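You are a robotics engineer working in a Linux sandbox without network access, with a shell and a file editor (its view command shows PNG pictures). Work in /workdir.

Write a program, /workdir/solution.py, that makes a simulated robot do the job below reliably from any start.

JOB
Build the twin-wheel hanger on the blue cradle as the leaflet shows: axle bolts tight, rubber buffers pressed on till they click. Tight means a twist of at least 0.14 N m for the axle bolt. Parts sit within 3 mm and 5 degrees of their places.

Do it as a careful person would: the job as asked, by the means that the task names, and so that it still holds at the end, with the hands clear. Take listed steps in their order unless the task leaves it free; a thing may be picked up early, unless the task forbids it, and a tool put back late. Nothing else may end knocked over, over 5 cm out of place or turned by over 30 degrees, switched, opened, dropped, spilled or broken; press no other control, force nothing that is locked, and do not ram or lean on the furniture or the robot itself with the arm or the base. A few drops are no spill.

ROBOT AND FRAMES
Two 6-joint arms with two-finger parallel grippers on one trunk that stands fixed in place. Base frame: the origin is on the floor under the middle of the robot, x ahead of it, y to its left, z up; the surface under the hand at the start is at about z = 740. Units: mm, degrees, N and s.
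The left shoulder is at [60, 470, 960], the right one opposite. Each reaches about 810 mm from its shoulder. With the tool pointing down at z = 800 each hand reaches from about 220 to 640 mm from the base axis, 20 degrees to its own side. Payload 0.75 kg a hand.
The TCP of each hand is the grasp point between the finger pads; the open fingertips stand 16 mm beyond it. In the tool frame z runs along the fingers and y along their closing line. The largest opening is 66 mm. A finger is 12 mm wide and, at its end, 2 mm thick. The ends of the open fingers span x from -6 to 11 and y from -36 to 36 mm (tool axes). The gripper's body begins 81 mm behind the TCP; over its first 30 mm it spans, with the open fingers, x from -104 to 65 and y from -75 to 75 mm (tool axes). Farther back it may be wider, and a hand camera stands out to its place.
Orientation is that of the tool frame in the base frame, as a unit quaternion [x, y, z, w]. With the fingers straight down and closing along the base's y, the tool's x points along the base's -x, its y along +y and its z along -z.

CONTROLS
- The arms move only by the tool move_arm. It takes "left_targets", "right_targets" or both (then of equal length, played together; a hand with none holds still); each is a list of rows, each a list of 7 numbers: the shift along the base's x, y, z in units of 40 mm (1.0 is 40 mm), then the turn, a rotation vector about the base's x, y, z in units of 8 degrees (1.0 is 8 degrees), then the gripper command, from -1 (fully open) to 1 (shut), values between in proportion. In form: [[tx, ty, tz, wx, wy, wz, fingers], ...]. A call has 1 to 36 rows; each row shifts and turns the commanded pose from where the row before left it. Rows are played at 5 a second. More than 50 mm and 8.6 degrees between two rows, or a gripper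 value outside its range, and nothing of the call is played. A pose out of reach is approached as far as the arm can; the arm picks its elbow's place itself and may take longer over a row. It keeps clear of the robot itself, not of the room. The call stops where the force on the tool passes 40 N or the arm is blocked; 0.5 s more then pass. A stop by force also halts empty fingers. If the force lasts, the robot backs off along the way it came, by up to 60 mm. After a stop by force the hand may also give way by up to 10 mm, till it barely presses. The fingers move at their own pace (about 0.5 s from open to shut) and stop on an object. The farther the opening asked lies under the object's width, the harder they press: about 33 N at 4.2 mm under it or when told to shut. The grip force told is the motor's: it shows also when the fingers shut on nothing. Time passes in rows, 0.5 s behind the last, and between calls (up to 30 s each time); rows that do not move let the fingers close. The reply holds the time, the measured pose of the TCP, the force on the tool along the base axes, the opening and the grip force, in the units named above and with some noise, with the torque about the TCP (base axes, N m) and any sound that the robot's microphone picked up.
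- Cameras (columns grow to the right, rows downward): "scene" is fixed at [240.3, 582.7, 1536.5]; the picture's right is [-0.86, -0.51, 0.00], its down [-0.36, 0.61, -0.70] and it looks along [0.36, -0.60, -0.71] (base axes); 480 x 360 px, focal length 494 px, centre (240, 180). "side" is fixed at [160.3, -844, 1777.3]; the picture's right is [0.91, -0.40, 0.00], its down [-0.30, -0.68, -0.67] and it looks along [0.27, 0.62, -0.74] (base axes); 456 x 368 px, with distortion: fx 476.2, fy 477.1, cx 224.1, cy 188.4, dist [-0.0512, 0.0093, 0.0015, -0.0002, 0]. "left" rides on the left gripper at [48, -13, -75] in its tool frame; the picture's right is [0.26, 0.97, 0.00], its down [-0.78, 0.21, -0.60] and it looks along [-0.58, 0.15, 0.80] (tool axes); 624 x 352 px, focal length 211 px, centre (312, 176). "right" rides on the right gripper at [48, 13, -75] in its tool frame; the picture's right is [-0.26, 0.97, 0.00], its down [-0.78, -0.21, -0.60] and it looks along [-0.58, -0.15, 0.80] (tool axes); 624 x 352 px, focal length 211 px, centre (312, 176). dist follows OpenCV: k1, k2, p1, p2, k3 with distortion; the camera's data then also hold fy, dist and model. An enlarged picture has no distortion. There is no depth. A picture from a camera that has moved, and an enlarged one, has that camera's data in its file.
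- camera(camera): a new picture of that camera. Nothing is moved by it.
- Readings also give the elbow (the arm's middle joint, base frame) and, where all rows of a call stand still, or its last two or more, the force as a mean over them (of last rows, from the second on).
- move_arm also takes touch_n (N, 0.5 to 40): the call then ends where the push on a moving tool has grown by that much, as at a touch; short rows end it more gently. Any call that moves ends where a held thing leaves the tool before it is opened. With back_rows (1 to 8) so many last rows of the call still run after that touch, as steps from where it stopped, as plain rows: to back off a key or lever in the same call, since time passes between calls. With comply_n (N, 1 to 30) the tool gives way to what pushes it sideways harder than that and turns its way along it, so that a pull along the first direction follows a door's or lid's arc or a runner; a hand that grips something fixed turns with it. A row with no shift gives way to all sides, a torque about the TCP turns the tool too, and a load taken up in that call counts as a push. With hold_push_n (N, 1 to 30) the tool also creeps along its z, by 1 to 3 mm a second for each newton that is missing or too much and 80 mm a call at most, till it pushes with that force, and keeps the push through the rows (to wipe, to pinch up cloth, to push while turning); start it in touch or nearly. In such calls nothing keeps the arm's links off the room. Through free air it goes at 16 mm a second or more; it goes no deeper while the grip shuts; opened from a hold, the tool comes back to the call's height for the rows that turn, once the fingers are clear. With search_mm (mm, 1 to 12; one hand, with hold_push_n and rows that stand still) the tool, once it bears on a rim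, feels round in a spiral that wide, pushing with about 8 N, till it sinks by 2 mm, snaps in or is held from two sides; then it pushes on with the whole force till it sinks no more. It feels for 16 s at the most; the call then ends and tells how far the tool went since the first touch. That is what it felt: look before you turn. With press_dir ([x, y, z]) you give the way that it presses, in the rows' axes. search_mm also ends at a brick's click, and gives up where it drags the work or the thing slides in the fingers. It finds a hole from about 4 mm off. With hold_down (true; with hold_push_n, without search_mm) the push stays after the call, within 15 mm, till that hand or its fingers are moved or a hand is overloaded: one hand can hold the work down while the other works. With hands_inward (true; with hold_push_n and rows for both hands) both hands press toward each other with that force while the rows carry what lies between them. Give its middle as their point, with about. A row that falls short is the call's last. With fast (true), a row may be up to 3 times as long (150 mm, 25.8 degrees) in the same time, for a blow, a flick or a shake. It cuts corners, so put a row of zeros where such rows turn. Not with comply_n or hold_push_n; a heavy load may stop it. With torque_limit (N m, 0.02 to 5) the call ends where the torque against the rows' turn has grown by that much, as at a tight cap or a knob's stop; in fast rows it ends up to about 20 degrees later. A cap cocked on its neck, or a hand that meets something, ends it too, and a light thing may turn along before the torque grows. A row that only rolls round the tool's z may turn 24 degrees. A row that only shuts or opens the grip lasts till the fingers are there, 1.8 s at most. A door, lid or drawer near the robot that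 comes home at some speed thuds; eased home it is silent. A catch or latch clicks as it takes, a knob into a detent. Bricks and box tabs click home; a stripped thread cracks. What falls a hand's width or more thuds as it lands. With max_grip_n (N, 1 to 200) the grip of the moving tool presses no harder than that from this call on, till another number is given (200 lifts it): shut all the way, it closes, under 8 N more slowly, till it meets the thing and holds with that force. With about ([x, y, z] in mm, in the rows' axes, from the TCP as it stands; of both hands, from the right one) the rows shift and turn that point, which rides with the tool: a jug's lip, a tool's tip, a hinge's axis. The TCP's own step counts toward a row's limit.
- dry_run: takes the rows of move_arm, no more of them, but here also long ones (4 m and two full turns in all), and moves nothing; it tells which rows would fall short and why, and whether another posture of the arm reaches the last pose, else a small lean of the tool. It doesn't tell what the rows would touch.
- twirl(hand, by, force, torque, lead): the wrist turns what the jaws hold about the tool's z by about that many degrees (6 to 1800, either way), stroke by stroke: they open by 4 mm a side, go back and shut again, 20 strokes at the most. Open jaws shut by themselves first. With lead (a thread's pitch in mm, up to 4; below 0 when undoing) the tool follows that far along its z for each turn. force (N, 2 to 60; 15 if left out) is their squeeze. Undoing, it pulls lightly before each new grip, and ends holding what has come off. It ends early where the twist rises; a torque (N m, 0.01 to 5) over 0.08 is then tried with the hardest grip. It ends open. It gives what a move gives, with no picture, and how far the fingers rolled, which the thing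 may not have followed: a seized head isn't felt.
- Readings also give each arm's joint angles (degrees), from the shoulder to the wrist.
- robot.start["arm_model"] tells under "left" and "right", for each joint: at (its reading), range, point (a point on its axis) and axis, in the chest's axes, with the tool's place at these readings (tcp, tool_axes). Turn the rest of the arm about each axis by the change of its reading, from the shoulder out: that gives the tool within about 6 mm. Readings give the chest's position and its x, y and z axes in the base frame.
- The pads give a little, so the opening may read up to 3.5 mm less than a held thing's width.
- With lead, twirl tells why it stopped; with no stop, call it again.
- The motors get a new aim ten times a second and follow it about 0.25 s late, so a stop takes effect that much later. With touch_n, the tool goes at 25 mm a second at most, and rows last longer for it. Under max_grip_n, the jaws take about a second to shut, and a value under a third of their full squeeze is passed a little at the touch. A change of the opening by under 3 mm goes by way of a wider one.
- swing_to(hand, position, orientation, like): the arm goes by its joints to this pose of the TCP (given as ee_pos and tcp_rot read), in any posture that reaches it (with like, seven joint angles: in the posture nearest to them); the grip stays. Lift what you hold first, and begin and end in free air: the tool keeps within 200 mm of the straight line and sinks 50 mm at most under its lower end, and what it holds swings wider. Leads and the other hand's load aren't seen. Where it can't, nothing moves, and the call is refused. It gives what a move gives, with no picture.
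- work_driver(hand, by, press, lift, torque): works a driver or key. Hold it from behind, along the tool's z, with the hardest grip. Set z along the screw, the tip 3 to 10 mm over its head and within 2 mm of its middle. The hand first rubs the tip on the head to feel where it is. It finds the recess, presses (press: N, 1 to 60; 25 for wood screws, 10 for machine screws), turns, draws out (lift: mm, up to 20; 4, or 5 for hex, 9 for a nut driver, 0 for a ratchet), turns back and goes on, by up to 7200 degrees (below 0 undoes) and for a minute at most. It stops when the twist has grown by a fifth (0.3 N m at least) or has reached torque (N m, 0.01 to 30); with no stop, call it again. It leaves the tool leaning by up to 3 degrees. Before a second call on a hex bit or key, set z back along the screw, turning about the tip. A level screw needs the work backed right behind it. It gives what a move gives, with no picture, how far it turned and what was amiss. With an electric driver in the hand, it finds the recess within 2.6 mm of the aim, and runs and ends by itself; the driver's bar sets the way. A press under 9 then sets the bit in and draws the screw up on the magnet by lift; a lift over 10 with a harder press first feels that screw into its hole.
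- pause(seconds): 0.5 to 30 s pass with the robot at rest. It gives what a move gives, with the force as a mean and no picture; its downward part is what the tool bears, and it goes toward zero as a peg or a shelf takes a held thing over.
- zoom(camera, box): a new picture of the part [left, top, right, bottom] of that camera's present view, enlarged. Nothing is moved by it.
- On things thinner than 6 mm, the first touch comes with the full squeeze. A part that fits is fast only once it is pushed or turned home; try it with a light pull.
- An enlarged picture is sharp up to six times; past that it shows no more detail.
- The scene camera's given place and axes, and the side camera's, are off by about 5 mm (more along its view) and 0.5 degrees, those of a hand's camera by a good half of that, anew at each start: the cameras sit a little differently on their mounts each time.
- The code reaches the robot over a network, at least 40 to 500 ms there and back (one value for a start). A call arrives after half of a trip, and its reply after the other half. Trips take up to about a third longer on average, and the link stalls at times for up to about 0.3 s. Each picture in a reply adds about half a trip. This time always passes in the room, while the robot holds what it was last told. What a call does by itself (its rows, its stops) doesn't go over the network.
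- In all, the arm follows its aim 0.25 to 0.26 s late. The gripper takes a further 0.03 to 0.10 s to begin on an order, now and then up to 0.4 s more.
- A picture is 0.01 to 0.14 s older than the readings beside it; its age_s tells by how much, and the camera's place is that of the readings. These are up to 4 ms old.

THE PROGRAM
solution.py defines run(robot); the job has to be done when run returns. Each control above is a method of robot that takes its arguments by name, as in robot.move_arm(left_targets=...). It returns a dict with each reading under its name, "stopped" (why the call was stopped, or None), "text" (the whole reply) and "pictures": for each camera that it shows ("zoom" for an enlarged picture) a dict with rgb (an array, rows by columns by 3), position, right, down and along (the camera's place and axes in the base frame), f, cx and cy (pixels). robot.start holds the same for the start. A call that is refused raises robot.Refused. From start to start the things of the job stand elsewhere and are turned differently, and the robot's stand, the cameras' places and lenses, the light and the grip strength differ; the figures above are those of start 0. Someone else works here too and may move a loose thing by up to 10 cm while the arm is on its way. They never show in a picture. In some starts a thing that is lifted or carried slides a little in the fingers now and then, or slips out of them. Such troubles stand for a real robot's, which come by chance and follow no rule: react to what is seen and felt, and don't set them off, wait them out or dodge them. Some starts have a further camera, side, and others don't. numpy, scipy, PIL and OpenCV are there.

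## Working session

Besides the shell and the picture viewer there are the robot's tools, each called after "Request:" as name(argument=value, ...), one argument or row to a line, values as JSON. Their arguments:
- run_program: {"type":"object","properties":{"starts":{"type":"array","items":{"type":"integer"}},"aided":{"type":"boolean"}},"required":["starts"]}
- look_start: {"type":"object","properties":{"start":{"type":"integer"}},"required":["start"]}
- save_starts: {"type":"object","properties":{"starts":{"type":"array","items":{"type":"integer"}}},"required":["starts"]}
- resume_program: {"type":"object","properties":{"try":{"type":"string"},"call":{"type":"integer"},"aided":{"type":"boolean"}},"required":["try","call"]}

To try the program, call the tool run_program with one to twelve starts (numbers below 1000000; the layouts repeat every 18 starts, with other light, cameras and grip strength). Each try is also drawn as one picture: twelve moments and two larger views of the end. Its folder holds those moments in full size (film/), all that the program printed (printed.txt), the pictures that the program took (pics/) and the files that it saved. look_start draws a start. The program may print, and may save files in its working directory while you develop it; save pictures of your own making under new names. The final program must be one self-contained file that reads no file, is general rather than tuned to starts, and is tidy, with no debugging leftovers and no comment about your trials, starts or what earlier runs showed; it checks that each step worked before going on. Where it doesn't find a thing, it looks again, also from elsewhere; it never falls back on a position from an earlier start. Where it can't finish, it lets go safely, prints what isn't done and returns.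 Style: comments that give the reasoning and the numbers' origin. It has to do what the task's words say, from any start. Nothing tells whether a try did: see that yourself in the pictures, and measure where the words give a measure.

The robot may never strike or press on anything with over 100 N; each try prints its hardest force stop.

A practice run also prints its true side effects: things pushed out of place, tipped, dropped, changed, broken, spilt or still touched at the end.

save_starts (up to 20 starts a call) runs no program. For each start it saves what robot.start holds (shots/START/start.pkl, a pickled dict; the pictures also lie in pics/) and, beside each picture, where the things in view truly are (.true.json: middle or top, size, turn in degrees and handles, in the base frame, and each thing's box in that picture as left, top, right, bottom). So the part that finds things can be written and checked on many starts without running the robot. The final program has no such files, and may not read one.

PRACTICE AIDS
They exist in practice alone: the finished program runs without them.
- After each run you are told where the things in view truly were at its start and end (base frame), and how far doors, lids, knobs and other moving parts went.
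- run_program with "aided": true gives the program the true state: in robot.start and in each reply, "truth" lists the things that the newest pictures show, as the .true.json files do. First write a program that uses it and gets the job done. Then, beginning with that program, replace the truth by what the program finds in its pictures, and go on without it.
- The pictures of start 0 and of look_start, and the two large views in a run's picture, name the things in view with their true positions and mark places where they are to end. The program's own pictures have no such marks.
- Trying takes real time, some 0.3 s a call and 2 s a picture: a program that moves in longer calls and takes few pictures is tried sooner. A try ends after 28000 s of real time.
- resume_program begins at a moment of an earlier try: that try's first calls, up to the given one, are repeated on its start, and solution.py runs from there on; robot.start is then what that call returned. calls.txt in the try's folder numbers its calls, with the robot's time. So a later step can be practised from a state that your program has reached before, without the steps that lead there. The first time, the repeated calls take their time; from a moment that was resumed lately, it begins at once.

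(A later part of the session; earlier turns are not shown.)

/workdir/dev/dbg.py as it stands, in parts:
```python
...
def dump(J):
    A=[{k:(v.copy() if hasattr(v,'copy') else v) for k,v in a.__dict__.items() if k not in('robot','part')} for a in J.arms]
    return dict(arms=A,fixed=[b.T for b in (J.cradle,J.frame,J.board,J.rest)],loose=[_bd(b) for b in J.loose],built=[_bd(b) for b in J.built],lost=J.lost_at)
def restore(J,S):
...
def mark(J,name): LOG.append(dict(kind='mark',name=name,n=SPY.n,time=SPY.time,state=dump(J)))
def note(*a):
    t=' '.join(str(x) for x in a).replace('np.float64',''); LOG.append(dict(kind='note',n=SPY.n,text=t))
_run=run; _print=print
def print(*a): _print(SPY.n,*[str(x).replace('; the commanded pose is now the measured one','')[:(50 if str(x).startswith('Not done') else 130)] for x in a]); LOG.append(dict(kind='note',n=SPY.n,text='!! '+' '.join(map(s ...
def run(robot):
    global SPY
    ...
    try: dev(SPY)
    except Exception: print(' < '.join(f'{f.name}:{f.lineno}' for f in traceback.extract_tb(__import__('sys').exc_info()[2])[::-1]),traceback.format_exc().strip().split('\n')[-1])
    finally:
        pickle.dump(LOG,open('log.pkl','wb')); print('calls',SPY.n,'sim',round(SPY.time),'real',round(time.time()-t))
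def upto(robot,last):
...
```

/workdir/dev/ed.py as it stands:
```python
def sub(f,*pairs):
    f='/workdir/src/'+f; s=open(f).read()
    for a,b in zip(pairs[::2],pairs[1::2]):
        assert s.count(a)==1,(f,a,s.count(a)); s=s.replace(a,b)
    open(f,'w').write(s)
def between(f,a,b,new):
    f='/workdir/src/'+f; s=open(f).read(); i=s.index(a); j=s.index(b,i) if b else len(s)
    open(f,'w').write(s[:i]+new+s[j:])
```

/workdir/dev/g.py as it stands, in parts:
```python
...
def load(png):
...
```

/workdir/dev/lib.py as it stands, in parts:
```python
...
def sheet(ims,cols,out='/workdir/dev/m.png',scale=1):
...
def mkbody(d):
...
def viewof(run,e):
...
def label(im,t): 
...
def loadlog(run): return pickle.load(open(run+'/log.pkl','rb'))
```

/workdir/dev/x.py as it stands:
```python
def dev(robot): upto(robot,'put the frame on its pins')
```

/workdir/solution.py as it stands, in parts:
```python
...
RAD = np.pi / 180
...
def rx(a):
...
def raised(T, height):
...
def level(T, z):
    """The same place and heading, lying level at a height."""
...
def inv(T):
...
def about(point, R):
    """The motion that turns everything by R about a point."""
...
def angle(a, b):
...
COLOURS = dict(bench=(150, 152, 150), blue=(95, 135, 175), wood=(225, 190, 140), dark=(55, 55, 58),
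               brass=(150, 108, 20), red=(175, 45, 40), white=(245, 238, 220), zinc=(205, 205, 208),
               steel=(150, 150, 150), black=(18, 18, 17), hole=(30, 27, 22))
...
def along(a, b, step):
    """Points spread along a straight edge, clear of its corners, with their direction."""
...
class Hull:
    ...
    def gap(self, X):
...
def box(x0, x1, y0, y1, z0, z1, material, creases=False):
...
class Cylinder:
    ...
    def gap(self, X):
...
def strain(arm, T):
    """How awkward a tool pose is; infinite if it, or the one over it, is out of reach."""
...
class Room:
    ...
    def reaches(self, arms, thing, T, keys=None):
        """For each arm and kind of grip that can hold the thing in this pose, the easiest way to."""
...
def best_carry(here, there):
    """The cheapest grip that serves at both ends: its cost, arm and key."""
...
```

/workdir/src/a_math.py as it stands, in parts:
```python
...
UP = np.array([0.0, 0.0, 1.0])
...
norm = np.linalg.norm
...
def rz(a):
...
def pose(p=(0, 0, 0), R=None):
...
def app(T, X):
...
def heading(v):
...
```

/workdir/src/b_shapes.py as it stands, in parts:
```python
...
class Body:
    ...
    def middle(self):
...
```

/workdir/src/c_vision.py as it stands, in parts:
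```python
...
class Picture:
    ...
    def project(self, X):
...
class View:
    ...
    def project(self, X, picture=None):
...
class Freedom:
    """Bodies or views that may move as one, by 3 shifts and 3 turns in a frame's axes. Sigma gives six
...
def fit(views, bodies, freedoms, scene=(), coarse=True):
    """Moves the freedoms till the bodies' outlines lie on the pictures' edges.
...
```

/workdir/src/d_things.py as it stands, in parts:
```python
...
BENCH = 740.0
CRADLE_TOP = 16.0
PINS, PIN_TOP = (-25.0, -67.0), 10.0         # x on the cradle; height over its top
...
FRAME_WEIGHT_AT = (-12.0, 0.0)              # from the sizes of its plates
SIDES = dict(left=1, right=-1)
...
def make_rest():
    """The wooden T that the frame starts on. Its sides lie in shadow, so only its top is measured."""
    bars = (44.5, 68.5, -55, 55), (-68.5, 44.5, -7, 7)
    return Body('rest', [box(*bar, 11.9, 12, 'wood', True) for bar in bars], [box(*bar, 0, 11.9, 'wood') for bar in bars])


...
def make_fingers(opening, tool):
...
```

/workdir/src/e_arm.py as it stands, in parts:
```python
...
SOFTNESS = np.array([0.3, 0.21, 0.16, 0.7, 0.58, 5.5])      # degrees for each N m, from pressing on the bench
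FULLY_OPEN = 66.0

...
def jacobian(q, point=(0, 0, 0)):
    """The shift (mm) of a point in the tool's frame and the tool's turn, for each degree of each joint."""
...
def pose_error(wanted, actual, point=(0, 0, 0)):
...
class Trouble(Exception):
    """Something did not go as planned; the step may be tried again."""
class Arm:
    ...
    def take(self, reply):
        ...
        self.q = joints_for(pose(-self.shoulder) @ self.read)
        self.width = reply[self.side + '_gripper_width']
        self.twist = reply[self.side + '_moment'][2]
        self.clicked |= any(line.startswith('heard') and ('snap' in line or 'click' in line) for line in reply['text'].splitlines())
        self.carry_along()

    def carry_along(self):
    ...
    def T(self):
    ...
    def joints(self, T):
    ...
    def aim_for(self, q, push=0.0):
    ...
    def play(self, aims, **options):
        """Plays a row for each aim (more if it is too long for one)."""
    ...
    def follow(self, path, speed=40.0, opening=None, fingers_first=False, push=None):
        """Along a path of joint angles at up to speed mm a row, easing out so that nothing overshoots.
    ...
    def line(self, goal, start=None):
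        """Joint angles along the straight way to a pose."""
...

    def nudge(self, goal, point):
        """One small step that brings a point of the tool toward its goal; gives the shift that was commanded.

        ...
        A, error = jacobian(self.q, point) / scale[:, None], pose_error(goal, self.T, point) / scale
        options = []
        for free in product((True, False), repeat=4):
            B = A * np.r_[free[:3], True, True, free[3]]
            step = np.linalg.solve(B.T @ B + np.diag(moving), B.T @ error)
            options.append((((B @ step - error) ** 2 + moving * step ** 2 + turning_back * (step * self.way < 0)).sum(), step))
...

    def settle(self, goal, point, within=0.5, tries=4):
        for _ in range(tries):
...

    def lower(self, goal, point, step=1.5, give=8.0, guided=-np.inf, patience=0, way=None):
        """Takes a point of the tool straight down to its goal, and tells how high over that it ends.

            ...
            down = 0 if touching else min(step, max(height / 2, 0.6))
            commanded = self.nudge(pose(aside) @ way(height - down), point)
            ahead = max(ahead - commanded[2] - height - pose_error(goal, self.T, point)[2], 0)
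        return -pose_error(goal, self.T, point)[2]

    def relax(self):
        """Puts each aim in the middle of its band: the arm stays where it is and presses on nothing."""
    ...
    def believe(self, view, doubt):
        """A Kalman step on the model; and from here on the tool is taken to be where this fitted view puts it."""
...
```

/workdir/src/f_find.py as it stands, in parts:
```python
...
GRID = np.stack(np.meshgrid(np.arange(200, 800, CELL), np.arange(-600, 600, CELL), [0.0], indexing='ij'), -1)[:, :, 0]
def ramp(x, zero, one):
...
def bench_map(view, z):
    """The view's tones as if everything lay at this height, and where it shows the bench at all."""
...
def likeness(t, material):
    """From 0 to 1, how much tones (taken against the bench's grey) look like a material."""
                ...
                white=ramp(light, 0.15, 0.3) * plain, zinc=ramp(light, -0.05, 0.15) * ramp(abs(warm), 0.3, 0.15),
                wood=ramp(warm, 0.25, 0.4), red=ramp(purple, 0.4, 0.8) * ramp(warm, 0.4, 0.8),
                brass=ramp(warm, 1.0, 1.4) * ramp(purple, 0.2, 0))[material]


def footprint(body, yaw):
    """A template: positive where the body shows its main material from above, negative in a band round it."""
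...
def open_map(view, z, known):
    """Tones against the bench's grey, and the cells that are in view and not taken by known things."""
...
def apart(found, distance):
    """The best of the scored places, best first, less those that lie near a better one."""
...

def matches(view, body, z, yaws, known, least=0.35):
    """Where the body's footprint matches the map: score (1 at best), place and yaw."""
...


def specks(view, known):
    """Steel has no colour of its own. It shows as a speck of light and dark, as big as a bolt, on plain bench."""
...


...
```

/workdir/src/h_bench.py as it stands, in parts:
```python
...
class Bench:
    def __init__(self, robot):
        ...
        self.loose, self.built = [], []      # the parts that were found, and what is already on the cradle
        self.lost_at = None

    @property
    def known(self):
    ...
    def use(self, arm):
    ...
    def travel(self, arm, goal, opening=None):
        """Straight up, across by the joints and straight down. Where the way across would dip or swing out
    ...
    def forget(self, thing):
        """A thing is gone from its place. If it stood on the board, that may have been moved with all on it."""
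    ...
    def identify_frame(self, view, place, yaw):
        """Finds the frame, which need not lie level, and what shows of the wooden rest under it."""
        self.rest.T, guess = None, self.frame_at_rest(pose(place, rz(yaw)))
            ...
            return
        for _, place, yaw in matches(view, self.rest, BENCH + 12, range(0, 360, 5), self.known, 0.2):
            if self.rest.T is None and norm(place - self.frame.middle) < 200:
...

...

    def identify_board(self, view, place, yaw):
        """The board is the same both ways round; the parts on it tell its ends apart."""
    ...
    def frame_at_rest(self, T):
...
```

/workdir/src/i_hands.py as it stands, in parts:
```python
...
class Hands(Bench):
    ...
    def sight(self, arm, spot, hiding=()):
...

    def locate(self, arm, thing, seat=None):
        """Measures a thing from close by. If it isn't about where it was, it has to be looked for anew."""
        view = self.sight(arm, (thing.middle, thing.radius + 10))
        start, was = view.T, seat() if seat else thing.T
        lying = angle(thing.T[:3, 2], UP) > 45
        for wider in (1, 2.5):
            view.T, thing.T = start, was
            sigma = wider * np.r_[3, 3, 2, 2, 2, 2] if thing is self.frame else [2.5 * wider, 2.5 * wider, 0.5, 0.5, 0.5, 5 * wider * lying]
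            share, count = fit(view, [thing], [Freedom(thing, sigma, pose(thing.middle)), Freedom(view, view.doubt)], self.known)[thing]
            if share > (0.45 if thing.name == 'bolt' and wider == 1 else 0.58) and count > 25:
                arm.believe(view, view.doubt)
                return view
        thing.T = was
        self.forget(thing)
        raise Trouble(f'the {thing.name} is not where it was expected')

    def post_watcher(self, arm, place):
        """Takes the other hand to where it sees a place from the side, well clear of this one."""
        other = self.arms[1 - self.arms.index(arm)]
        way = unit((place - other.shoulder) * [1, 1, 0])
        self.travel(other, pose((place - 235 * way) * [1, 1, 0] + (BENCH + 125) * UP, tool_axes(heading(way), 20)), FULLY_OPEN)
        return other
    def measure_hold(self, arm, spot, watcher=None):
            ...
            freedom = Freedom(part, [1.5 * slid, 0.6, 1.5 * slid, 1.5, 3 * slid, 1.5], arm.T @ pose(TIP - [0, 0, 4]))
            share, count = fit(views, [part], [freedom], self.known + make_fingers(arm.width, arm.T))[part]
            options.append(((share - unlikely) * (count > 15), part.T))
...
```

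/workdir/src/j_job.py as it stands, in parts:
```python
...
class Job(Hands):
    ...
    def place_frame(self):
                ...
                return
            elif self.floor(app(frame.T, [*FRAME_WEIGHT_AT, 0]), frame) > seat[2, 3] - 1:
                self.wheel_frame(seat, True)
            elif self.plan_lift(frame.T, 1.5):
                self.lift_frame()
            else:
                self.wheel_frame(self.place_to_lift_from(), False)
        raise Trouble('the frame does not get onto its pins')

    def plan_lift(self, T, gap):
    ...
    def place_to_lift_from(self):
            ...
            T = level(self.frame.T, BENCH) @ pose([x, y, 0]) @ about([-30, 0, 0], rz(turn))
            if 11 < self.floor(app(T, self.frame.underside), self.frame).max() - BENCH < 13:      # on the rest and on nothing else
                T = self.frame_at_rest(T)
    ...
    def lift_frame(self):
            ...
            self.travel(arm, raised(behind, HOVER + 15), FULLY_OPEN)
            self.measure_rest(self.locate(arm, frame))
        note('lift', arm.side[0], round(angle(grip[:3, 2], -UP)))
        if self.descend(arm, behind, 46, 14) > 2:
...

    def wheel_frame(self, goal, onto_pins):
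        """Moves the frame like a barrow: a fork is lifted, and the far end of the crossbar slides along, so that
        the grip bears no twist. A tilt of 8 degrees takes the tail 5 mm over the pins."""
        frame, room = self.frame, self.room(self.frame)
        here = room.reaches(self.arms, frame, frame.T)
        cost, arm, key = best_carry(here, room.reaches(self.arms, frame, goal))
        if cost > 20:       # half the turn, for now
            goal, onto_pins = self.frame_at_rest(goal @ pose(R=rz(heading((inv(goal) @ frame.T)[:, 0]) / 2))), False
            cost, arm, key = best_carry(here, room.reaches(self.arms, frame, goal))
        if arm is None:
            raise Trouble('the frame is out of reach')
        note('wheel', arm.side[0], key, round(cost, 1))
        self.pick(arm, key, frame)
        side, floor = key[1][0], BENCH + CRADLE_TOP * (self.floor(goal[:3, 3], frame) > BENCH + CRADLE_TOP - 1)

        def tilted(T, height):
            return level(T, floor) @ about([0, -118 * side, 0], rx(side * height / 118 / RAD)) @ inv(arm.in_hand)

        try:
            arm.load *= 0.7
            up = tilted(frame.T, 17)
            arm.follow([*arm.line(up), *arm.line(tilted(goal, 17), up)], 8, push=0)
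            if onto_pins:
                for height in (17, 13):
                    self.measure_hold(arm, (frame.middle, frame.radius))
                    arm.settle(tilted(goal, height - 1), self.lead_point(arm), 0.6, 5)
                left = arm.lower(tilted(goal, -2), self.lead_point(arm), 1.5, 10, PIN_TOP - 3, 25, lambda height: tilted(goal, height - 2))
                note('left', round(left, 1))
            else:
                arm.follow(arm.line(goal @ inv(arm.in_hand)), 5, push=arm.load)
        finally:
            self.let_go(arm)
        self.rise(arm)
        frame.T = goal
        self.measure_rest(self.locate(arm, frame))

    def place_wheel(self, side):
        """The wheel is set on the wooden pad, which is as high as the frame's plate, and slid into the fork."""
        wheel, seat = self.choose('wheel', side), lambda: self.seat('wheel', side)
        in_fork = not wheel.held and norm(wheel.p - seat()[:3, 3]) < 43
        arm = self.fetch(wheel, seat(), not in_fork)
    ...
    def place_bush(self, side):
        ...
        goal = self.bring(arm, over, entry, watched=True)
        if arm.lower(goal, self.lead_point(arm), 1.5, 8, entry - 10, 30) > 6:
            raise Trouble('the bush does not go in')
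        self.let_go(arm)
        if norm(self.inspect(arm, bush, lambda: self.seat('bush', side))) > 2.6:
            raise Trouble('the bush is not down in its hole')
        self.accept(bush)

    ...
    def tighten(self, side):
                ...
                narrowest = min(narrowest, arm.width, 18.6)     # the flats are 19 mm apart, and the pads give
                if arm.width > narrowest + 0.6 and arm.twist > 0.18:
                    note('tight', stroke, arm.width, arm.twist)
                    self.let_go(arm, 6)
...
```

```bash
cd /workdir; cat dev/t5.py | head -40; python3 - <<'E'
import json,glob
for s in range(18):
    N={}
    for f in glob.glob(f'shots/{s}/pics/*.true.json'):
        d=json.load(open(f))
        for t in (d if isinstance(d,list) else d.get('things',d)): N.setdefault(t['name'],t)
    print(s,[[N[k][a] for a in('centre','size','yaw','tilt')] if k in N else None for k in('hanger frame','frame rest')])
E
```

```text
from off import *
Ls=pickle.load(open('layouts.pkl','rb'))
def setup(n):
    R=FakeRobot(n); arms=[Arm(R,s) for s in SIDES]; T=Ls[n]['things']
    def f(name):
        r=[]
        for t in T:
            if t['name']==name and not any(norm(np.subtract(t['centre'],q['centre']))<3 for q in r): r.append(t)
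        return r
    cr=make_cradle(); cr.T=pose([*Ls[n]['cradle'],BENCH]); fr=make_frame(); t=f('hanger frame')[0]
    fr.T=pose(t['centre'],rz(t['yaw']+90))@pose([48.5,0,-14])
    bo=make_board(); t=(f('axle board') or [dict(centre=[510,-240],yaw=-90)])[0]; bo.T=pose([*t['centre'][:2],BENCH],rz(t['yaw']+90)); P=[]
    for name,(x,z) in ON_BOARD.items():
        for y in BOARD_ROWS: p=Part(name); p.T=bo.T@pose([x,y,z]); P.append(p)
    for t in f('nylon wheel'): p=Part('wheel'); p.T=pose([*t['centre'][:2],BENCH]); P.append(p)
    for t in f('axle bolt'): p=Part('bolt'); p.T=pose([*t['centre'][:2],BENCH])@p.resting(80,t['yaw']-90); P.append(p)
    return arms,cr,fr,bo,P
def dd(c): return f"{c[1].side[0]}{c[2]}:{c[0]:.1f}" if c[1] else '--'
if __name__=='__main__':
  for n in map(int,sys.argv[1:]):
    t0=time.time(); arms,cr,fr,bo,P=setup(n); out=[]
    room=Room([cr,fr,bo,*P],max(cr.p[0]+95,max(p.middle[0]+25 for p in P),fr.p[0]+60))
    seat=cr.T@FRAME_SEAT
    out.append('fr '+d(best_carry(room.reaches(arms,fr,fr.T),room.reaches(arms,fr,seat)))); fr.T=seat
    for name,z in (('wheel',4),('bush',7),('washer',31),('bolt',4),('buffer',6)):
        ps=sorted([p for p in P if p.name==name],key=lambda p:-p.p[1]); o=name[:3]
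        for p,s in zip(ps,(1,-1)):
            goal=seat@pose([0,s*(STUD_Y if name=='buffer' else AXLE_Y),z])
            a=room.reaches(arms,p,p.T); b=room.reaches(arms,p,goal); c=best_carry(a,b); o+=' '+d(c)
            if c[0]>6:
                best=(np.inf,)
                for yaw in (range(0,360,45) if name=='bolt' else [0]):
                    S=cr.T@pose([-66,s*55,CRADLE_TOP])@p.resting(min(p.rests),yaw); m=room.reaches(arms,p,S); c1,c2=best_carry(a,m),best_carry(m,b)
                    if c1[0]+c2[0]<best[0]: best=(c1[0]+c2[0],c1,c2)
                o+='('+(d(best[1])+'>'+d(best[2]) if len(best)>1 else '--')+')'
            p.T=goal
        out.append(o)
    print(n,' | '.join(out),round(time.time()-t0),flush=True)
0 [[[592.0, 225.0, 767.0], [236.0, 163.0, 28.0], -76.0, 6], None]
1 [[[495.0, 217.0, 765.0], [236.0, 163.0, 28.0], -2.0, 5], None]
2 [[[407.0, 341.0, 765.0], [236.0, 163.0, 28.0], 47.0, 5], None]
3 [[[494.0, 213.0, 766.0], [236.0, 163.0, 28.0], -18.0, 0], [[507.0, 231.0, 746.0], [110.0, 137.0, 12.0], -174.0, 0]]
4 [[[458.0, 229.0, 766.0], [236.0, 163.0, 28.0], -72.0, 0], [[477.0, 251.0, 746.0], [110.0, 137.0, 12.0], 168.0, 0]]
5 [[[374.0, 264.0, 765.0], [236.0, 163.0, 28.0], 52.0, 6], None]
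6 [[[525.0, 257.0, 766.0], [236.0, 163.0, 28.0], 94.0, 0], [[496.0, 258.0, 746.0], [110.0, 137.0, 12.0], -158.0, 0]]
7 [[[345.0, 349.0, 766.0], [236.0, 163.0, 28.0], -68.0, 0], None]
8 [[[519.0, 212.0, 766.0], [236.0, 163.0, 28.0], 174.0, 0], [[544.0, 215.0, 746.0], [110.0, 137.0, 12.0], -163.0, 0]]
9 [[[445.0, 238.0, 761.0], [236.0, 163.0, 28.0], 67.0, 5], [[364.0, 244.0, 746.0], [110.0, 137.0, 12.0], 161.0, 0]]
10 [[[410.0, 296.0, 766.0], [236.0, 163.0, 28.0], -172.0, 0], None]
11 [[[435.0, 234.0, 766.0], [236.0, 163.0, 28.0], 162.0, 0], None]
12 [[[473.0, 327.0, 766.0], [236.0, 163.0, 28.0], -62.0, 0], None]
13 [[[467.0, 227.0, 766.0], [236.0, 163.0, 28.0], 30.0, 1], [[429.0, 223.0, 746.0], [110.0, 137.0, 12.0], -178.0, 0]]
14 [[[448.0, 411.0, 766.0], [236.0, 163.0, 28.0], 141.0, 0], [[412.0, 392.0, 746.0], [110.0, 137.0, 12.0], 179.0, 0]]
15 [[[407.0, 387.0, 766.0], [236.0, 163.0, 28.0], 166.0, 0], [[367.0, 376.0, 746.0], [110.0, 137.0, 12.0], -173.0, 0]]
16 [[[427.0, 180.0, 764.0], [236.0, 163.0, 28.0], -14.0, 5], [[396.0, 165.0, 746.0], [110.0, 137.0, 12.0], -164.0, 0]]
17 [[[410.0, 271.0, 772.0], [236.0, 163.0, 28.0], 164.0, 12], None]
```

```bash
cd /workdir; cat > dev/t12.py <<'E'
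exec(open('/workdir/dev/lib.py').read())
ims=[]; rest=make_rest(); Y=range(0,360,4); TP=[np.float32(np.maximum(footprint(rest,y),0)) for y in Y]
for run in sorted(glob.glob('/workdir/runs/021*')):
    L=[e for e in loadlog(run) if e['kind']=='fit']
    ids=[e for e in L if e['by']=='identify_frame' and e['res'][0][0]>.6][:1]+[e for e in L if e['by']=='locate' and e['bodies'][0]['name']=='frame'][:1]
    vote=0; out=[]
    for e in ids:
        v=viewof(run,e); S=[mkbody(d) for d in e['bodies']+e['scene']]; t,free=open_map(v,BENCH+12,S)
        vote=vote+np.float32((likeness(t,'wood')-.5)*free*(norm(GRID[...,:2]-S[0].middle[:2],axis=-1)<170))
        sc=np.array([cv2.filter2D(vote,-1,tp,borderType=cv2.BORDER_CONSTANT) for tp in TP]); k,i,j=np.unravel_index(sc.argmax(),sc.shape)
        rest.T=pose(GRID[i,j]+BENCH*UP,rz(Y[k])); r=fit(v,[rest],[Freedom(rest,[3,3,0,0,0,2.5])],S)[rest]
        out.append(f'{sc.max():.2f} {rest.p[:2].round()} {heading(rest.T[:,0]):.0f} {r[0]:.2f}/{r[1]}')
        p=v.pictures[-1]; im=p.rgb.copy()
        for s in rest.shapes: cv2.polylines(im,[np.int32(v.project(app(rest.T,s.corners[[1,3,7,5]]),p))],True,(255,0,0))
        if e is ids[0]: ims.append(label(im,run[-3:]))
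    print(run[-3:],int(run[-3:])%18,' | '.join(out))
sheet(ims,3,scale=.68)
E
python3 dev/t12.py
```

```text
108 0 0.37 [569. 234.] -83 0.99/249 | 0.60 [567. 234.] -83 0.96/248
110 2 0.20 [453. 368.] -69 0.95/132 | 0.37 [452. 369.] -69 0.99/149
111 3 0.19 [574. 311.] 0 0.47/203 | 0.18 [493. 233.] -83 0.96/79
113 5 0.23 [429. 306.] -86 1.00/192 | 0.34 [429. 306.] -86 0.98/121
114 6 0.19 [604. 351.] 0 0.44/199 | 0.35 [487. 251.] -68 0.98/122
116 8 0.16 [522. 400.] -90 0.43/205 | 0.16 [521. 399.] -92 0.00/0
117 9 0.14 [551. 361.] -0 0.33/231 | 0.22 [370. 247.] -109 0.97/168
118 10 0.15 [416. 434.] 179 0.65/117 | 0.19 [368. 430.] 179 0.66/124
120 12 0.13 [567. 465.] -0 0.37/240 | 0.17 [425. 469.] 180 0.38/106
122 14 0.15 [407. 389.] -91 0.90/102 | 0.22 [407. 391.] -92 1.00/48
123 15 0.17 [512. 489.] -0 0.37/222 | 0.27 [512. 489.] 0 0.52/166
124 16 0.14 [391. 167.] -74 0.98/98 | 0.33 [392. 170.] -72 0.98/167
```

View /workdir/dev/m.png

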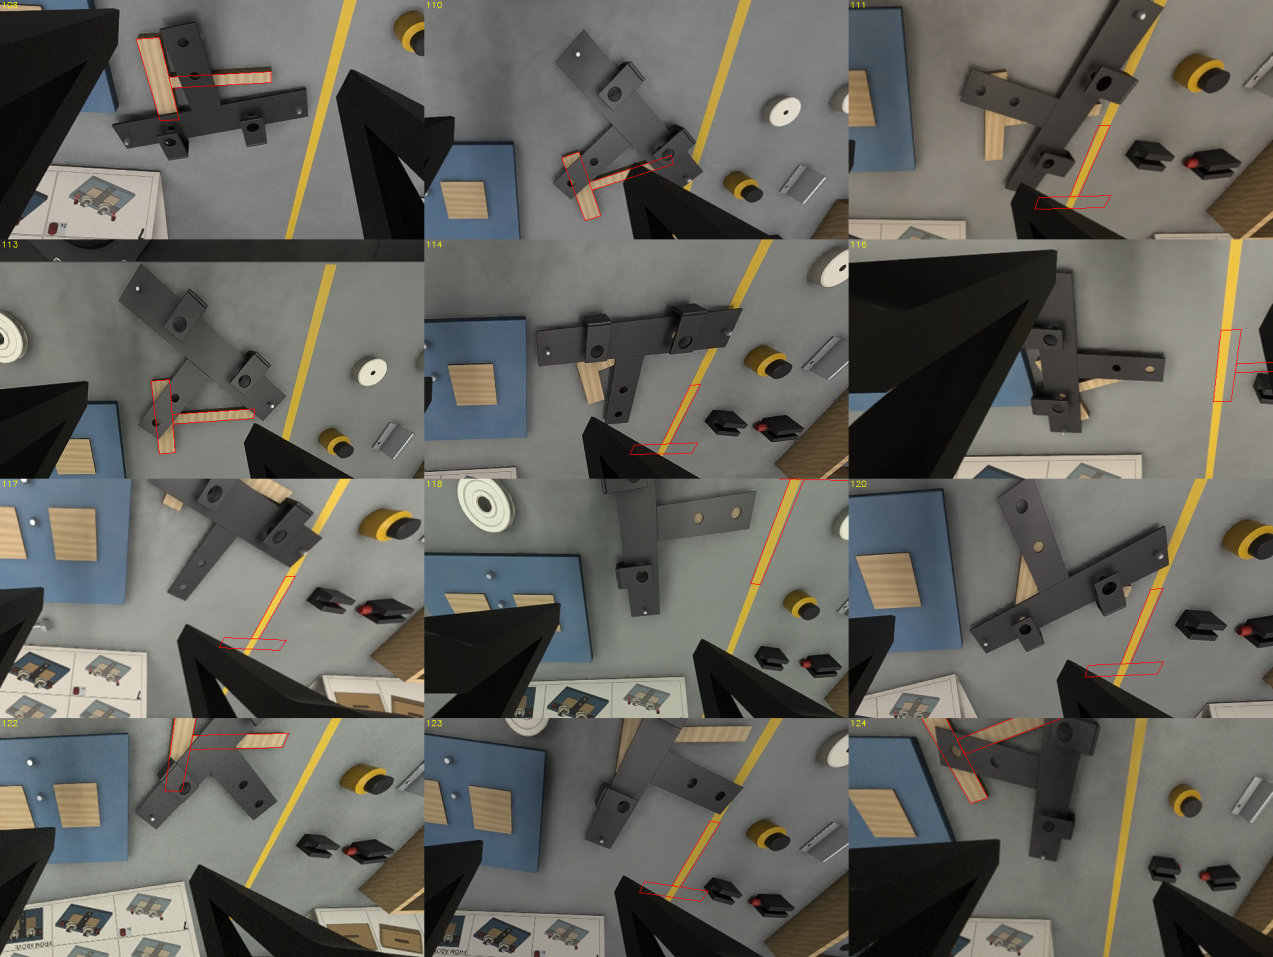

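```bash
cd /workdir; python3 - <<'E'
exec(open('dev/ed.py').read())
sub('f_find.py',"wood=ramp(warm, 0.25, 0.4), red","wood=ramp(warm, 0.25, 0.4) * ramp(warm, 1.3, 1.05), red")
s=open('dev/t12.py').read()
s=s.replace("vote=vote+np.float32((likeness(t,'wood')-.5)*free*(","vote=vote+np.float32(((likeness(t,'wood')-.5)*free+.05*~open_map(v,BENCH+12,S[:1])[1]*bench_map(v,BENCH+12)[1])*(").replace("if e is ids[0]","if e is ids[-1]")
open('dev/t12.py','w').write(s)
E
python3 dev/t12.py
```

```text
108 0 0.38 [569. 234.] -83 0.99/249 | 0.62 [567. 234.] -83 0.96/248
110 2 0.22 [453. 368.] -69 0.95/132 | 0.41 [452. 369.] -69 0.99/149
111 3 0.19 [574. 311.] 0 0.47/203 | 0.24 [493. 233.] -83 0.96/79
113 5 0.25 [429. 306.] -86 1.00/192 | 0.39 [429. 306.] -86 0.98/121
114 6 0.20 [488. 249.] -68 0.99/101 | 0.41 [487. 251.] -68 0.98/122
116 8 0.10 [539. 188.] -73 0.61/159 | 0.19 [541. 189.] -73 0.98/127
117 9 0.07 [440. 255.] 129 0.14/199 | 0.26 [370. 247.] -109 0.97/168
118 10 0.05 [457. 280.] 165 0.44/36 | 0.10 [416. 314.] -79 0.00/0
120 12 0.11 [494. 367.] -96 0.97/67 | 0.15 [494. 369.] -96 0.95/19
122 14 0.17 [407. 389.] -91 0.90/102 | 0.26 [407. 391.] -92 1.00/48
123 15 0.15 [356. 403.] -83 0.98/114 | 0.26 [357. 405.] -83 1.00/100
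124 16 0.16 [391. 167.] -74 0.98/98 | 0.37 [392. 170.] -72 0.98/167
```

View /workdir/dev/m.png

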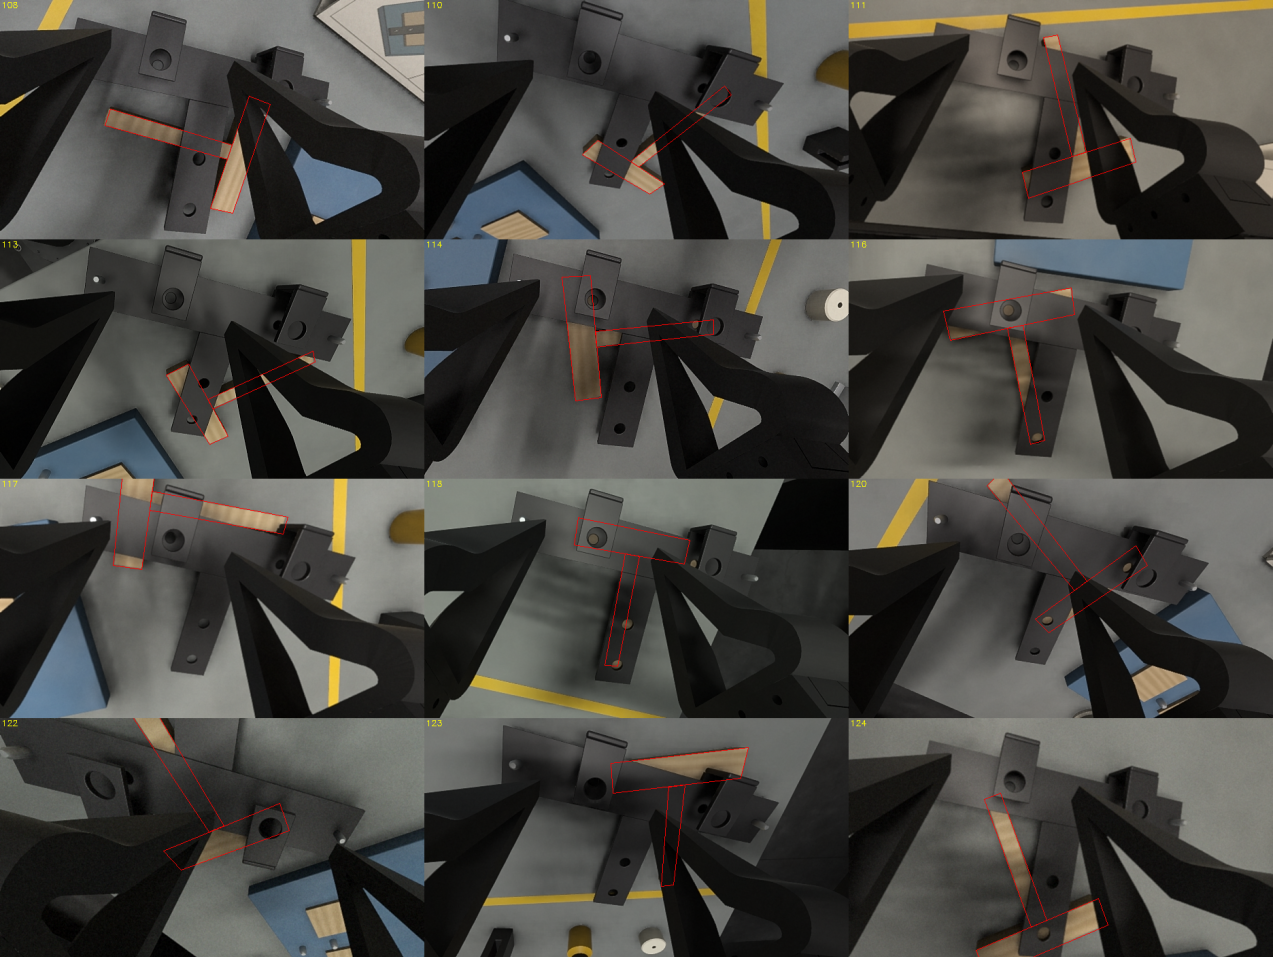

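```bash
cd /workdir; python3 - <<'E'
exec(open('dev/ed.py').read())
# --- arm
between('e_arm.py','    def nudge(self','    def settle','''    def nudge(self, goal, point, planned=0.0):
        """One small step that brings a point of the tool toward its goal; gives the shift that was commanded.

        Each mm of command adds jitter, so the step is kept close to the planned one, and a joint doesn't turn
        back across its band for a small gain: the others make up for it, at the price of up to 1.5 degrees."""
        error = pose_error(goal, self.T, point)
        scale = np.array([0.2, 0.2, 0.4] + [1.5 if norm(error[3:]) < 1.5 else 0.12] * 3)
        moving, turning_back = np.array([100, 30, 30, 60, 80, 8]), np.array([60, 150, 100, 0, 0, 8])
        A, error, options = jacobian(self.q, point) / scale[:, None], error / scale, []
        for free in product((True, False), repeat=4):
            free = np.r_[free[:3], True, True, free[3]]
            B = A * free
            step = np.linalg.solve(B.T @ B + np.diag(moving), B.T @ error + moving * planned * free)
            options.append((((B @ step - error) ** 2 + moving * (step - planned) ** 2 + turning_back * (step * self.way < 0)).sum(), step))
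        step = min(options, key=lambda option: option[0])[1]
        way = np.where(abs(step) > [0, 0, 0, 0.05, 0.03, 0], np.sign(step), self.way)
        aim, self.way = self.aim + (way - self.way) * self.lag[6:], way
        lead = aim - self.aim_for(self.q)
        step = np.clip(step, np.minimum(-WIND_UP - lead, 0), np.maximum(WIND_UP - lead, 0))
        self.play([aim + step])
        return jacobian(self.q, point)[:3] @ step

''')
sub('e_arm.py','FULLY_OPEN = 66.0','WIND_UP = np.array([1.2, 1.8, 1.2, 1.5, 1.5, 2.5])          # a tool that is stuck is pushed by no more: some 6 to 10 N\nFULLY_OPEN = 66.0',
'''            commanded = self.nudge(pose(aside) @ way(height - down), point)
''','''            commanded = self.nudge(pose(aside) @ way(height - down), point, self.joints(way(height - down)) - self.joints(way(height)))
''',
"        self.width = reply[self.side + '_gripper_width']\n        self.twist = reply[self.side + '_moment'][2]\n",
"        self.width, self.squeeze = reply[self.side + '_gripper_width'], reply[self.side + '_finger_force']\n        self.twist = reply[self.side + '_moment'][2]\n")
# --- finding the rest
between('f_find.py','def matches(','def specks','''def votes(view, body, z, known):
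    """For each cell 0.5 if it shows the body's main material, -0.5 if it doesn't, and 0 if it is hidden."""
    t, free = open_map(view, z, known)
    return np.float32((likeness(t, list(COLOURS)[body.shapes[0].material]) - 0.5) * free)


def best_places(vote, templates, z, least):
    """Where the templates, one for each yaw, collect the most votes: score (1 at best), place and yaw."""
    scores = np.array([cv2.filter2D(vote, -1, template, borderType=cv2.BORDER_CONSTANT) for template in templates.values()])
    score = scores.max(0)
    tops = np.argwhere((score == cv2.dilate(score, np.ones((9, 9)))) & (score > least))
    return apart([(score[i, j], GRID[i, j] + z * UP, list(templates)[scores[:, i, j].argmax()]) for i, j in tops], 20)


def matches(view, body, z, yaws, known):
    return best_places(votes(view, body, z, known), {yaw: footprint(body, yaw) for yaw in yaws}, z, 0.35)


''')
between('h_bench.py','''        for _, place, yaw in matches(view, self.rest''','    def identify_board','''        self.wood = 0
        self.measure_rest(view)

    def measure_rest(self, view):
        """Little of the wooden rest shows, so the views are added up. In doubt it is taken to be under the frame."""
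        z = BENCH + REST_TOP
        under_frame = bench_map(view, z)[1] & ~open_map(view, z, [self.frame])[1]
        self.wood = 0.7 * self.wood + votes(view, self.rest, z, [b for b in self.known if b is not self.rest]) + 0.05 * under_frame
        distance = norm(GRID[..., :2] - self.frame.middle[:2], axis=-1)
        templates = {yaw: np.maximum(footprint(self.rest, yaw), 0) for yaw in range(0, 360, 4)}
        for _, place, yaw in best_places(np.float32(self.wood * ramp(distance, 260, 80)), templates, z, 0.02)[:1]:
            self.rest.T = pose([*place[:2], BENCH], rz(yaw))
            fit(view, [self.rest], [Freedom(self.rest, [3, 3, 0, 0, 0, 2.5])], self.known)

''')
sub('h_bench.py','        self.lost_at = None\n\n    @property','        self.lost_at, self.wood = None, 0\n\n    @property',
'"""Finds the frame, which need not lie level, and what shows of the wooden rest under it."""','"""The frame need not lie level."""')
sub('d_things.py',"box(*bar, 11.9, 12, 'wood', True) for bar in bars], [box(*bar, 0, 11.9, 'wood')","box(*bar, REST_TOP - 0.1, REST_TOP, 'wood', True) for bar in bars], [box(*bar, 0, REST_TOP - 0.1, 'wood')",
'CRADLE_TOP = 16.0','CRADLE_TOP, REST_TOP = 16.0, 12.0')
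# --- hands
between('i_hands.py','    def locate(self','    def post_watcher','''    def locate(self, arm, thing, seat=None):
        """Measures a thing from close by, and if need be from a little higher, where it glints differently.
        If it isn't about where it was, it has to be looked for anew."""
        lying = angle(thing.T[:3, 2], UP) > 45
        for again in (False, True):
            if again:
                arm.follow(arm.line(pose([-12, 12 * SIDES[arm.side], 20]) @ arm.T), 15)
            view = self.sight(arm, (thing.middle, thing.radius + 10))
            start, was = view.T, seat() if seat else thing.T
            for wider in (1, 2.5):
                view.T, thing.T = start, was
                sigma = wider * np.r_[3, 3, 2, 2, 2, 2] if thing is self.frame else [2.5 * wider, 2.5 * wider, 0.5, 0.5, 0.5, 5 * wider * lying]
                share, count = fit(view, [thing], [Freedom(thing, sigma, pose(thing.middle)), Freedom(view, view.doubt)], self.known)[thing]
                if share > (0.45 if thing.name == 'bolt' and wider == 1 else 0.58) and count > 25:
                    arm.believe(view, view.doubt)
                    return view
            thing.T = was
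        self.forget(thing)
        raise Trouble(f'the {thing.name} is not where it was expected')

''')
sub('i_hands.py','''        options = []
        for slid, unlikely in ((1, 0), (3.5, 0.08)):
            arm.carry_along()
''','''        options, watched_from = [], views[0].T
        for slid, unlikely in ((1, 0), (3.5, 0.08)):
            arm.carry_along()
            views[0].T = watched_from
''',"fit(views, [part], [freedom], self.known + make_fingers(arm.width, arm.T))[part]","fit(views, [part], [freedom] + [Freedom(view, view.doubt) for view in views[:-1]],\n                               self.known + make_fingers(arm.width, arm.T))[part]")
# --- job
between('j_job.py','    def wheel_frame','    def place_wheel','''    def wheel_frame(self, goal, onto_pins):
        """Moves the frame like a barrow: a fork is lifted, and the far end of the crossbar slides along, so that
        the grip bears no twist. On the cradle the tail is lifted 7 mm over the pins. On the bench it goes higher,
        or it would drag the rest along."""
        frame, room = self.frame, self.room(self.frame)
        floor, high = (BENCH + CRADLE_TOP, 17) if self.on_cradle(goal) else (BENCH, 36)

        def tilted(T, side, height=high):
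            return level(T, floor) @ about([0, -118 * side, 0], rx(side * height / 118 / RAD))

        def ways(T):
            drag = {side: max(-self.rest.gap(app(tilted(T, side), frame.underside)), 0) if self.rest.T is not None else 0 for side in (1, -1)}
            return {(arm, key): [(cost + strain(arm, tilted(T, key[1][0]) @ inv(T) @ tool)) / 2 + drag[key[1][0]]]
                    for (arm, key), (cost, tool, *_) in room.reaches(self.arms, frame, T).items()}

        here = ways(frame.T)
        cost, arm, key = best_carry(here, ways(goal))
        if cost > 25:       # half the turn, for now
            goal, onto_pins = self.frame_at_rest(goal @ pose(R=rz(heading((inv(goal) @ frame.T)[:, 0]) / 2))), False
            cost, arm, key = best_carry(here, ways(goal))
        if cost == np.inf:
            raise Trouble('the frame is out of reach')
        note('wheel', arm.side[0], key, round(cost, 1))
        self.pick(arm, key, frame)
        tool = lambda T, height=high: tilted(T, key[1][0], height) @ inv(arm.in_hand)
        try:
            arm.load *= 0.7
            up = tool(frame.T)
            arm.follow([*arm.line(up), *arm.line(tool(goal), up)], 8, push=0)
            if onto_pins:
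                for height in (16, 13):
                    self.measure_hold(arm, (frame.middle, frame.radius))
                    arm.settle(tool(goal, height), self.lead_point(arm), 0.7, 5)
                left = arm.lower(tool(goal, 0), self.lead_point(arm), 1.5, 10, PIN_TOP - 4, 25, partial(tool, goal))
                note('left', round(left, 1))
                arm.relax()
            else:
                arm.follow(arm.line(goal @ inv(arm.in_hand)), 5, push=arm.load)
        finally:
            self.let_go(arm)
        self.rise(arm)
        frame.T = goal
        self.look_at_frame(arm)

''')
sub('j_job.py','''            elif self.floor(app(frame.T, [*FRAME_WEIGHT_AT, 0]), frame) > seat[2, 3] - 1:
                self.wheel_frame(seat, True)
            elif self.plan_lift(frame.T, 1.5):
                self.lift_frame()
            else:
                self.wheel_frame(self.place_to_lift_from(), False)
        raise Trouble('the frame does not get onto its pins')
''','''            elif self.on_cradle(frame.T):
                self.wheel_frame(seat, True)
            elif self.plan_lift(frame.T, 1.5):
                self.lift_frame()
            else:
                self.look_over_frame()
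                if not self.plan_lift(frame.T, 1.5):
                    self.wheel_frame(self.place_to_lift_from(), False)
        raise Trouble('the frame does not get onto its pins')

    def on_cradle(self, T):
        return (abs(app(inv(self.cradle.T) @ T, [*FRAME_WEIGHT_AT, 0])[:2]) < [90, 122]).all()

    def look_at_frame(self, arm):
        view = self.locate(arm, self.frame)
        if not self.on_cradle(self.frame.T):
            self.measure_rest(view)

    def look_over_frame(self):
        ways = self.room(self.frame).reaches(self.arms, self.frame, self.frame.T)
        if not ways:
            raise Trouble('the frame is out of reach')
        arm, key = min(ways, key=lambda key: ways[key][0])
        self.use(arm)
        self.travel(arm, raised(ways[arm, key][1], 70), FULLY_OPEN)
        self.look_at_frame(arm)
''','            self.measure_rest(self.locate(arm, frame))\n','            self.look_at_frame(arm)\n',
'if 11 < self.floor(app(T, self.frame.underside), self.frame).max() - BENCH < 13: ','if abs(self.floor(app(T, self.frame.underside), self.frame).max() - BENCH - REST_TOP) < 1: ',
'''entry - 10, 30) > 6:
            raise''','''entry - 10, 30) > entry - 10:       # 4 mm into the wheel
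            raise''',
'''        if norm(self.inspect(arm, bush, lambda: self.seat('bush', side))) > 2.6:
            raise Trouble('the bush is not down in its hole')
''','''        if norm(self.inspect(arm, bush, lambda: self.seat('bush', side))) > 3:
            raise Trouble('the bush is not down in its hole')
        bush.T = level(bush.T, self.seat('bush', side)[2, 3])
''','arm.twist > 0.18:','arm.twist > 0.0055 * arm.squeeze:',"note('tight', stroke, arm.width, arm.twist)","note('tight', stroke, arm.width, arm.twist, arm.squeeze)")
s=open('dev/dbg.py').read()
s=s.replace("def print(*a): _print(","LIMIT=[7]\ndef print(*a):\n    _pr(*a); LIMIT[0]-=1\n    if LIMIT[0]==0: raise RuntimeError('too many troubles')\ndef _pr(*a): _print(").replace("except Exception: print(","except Exception: _pr(").replace("print('calls'","_pr('calls'")
s=s.replace("lost=J.lost_at)","lost=J.lost_at,wood=J.wood)")
s=s.replace("def note(*a):\n","def note(*a):\n    if a[0]=='left':\n        LIMIT.append(0)\n        if len(LIMIT)>5: raise RuntimeError('too many barrow moves')\n")
open('dev/dbg.py','w').write(s)
E
cat dev/t9.py; echo "def dev(robot): _run(robot)" > dev/x.py; python3 dev/build.py dbg.py x.py; python3 -c "import ast;ast.parse(open('solution.py').read())"; python3 -m pyflakes solution.py 2>/dev/null | head
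```

```text
from t5 import *
def d(c): return f"{c[1].side[0]}{c[2][0]}{c[2][1]}:{c[0]:.1f}" if c[1] else '--'
for n in range(18):
    t0=time.time(); arms,cr,fr,bo,P=setup(n); seat=cr.T@FRAME_SEAT
    room=Room([cr,fr,bo,*P],max(cr.p[0]+95,app(fr.T,fr.corners)[:,0].max()+12))
    a=room.reaches(arms,fr,fr.T); b=room.reaches(arms,fr,seat); c=best_carry(a,b)
    best=lambda r:{k:round(min(v[0] for kk,v in r.items() if (kk[0].side[0],*kk[1][1])==k),1) for k in sorted({(kk[0].side[0],*kk[1][1]) for kk in r})}
    print(n,cr.p[:2].round(),fr.p[:2].round(),round(heading(fr.T[:,0])),d(c),(best(a),best(b)) if c[0]>9 else '',round(time.time()-t0,1))
```

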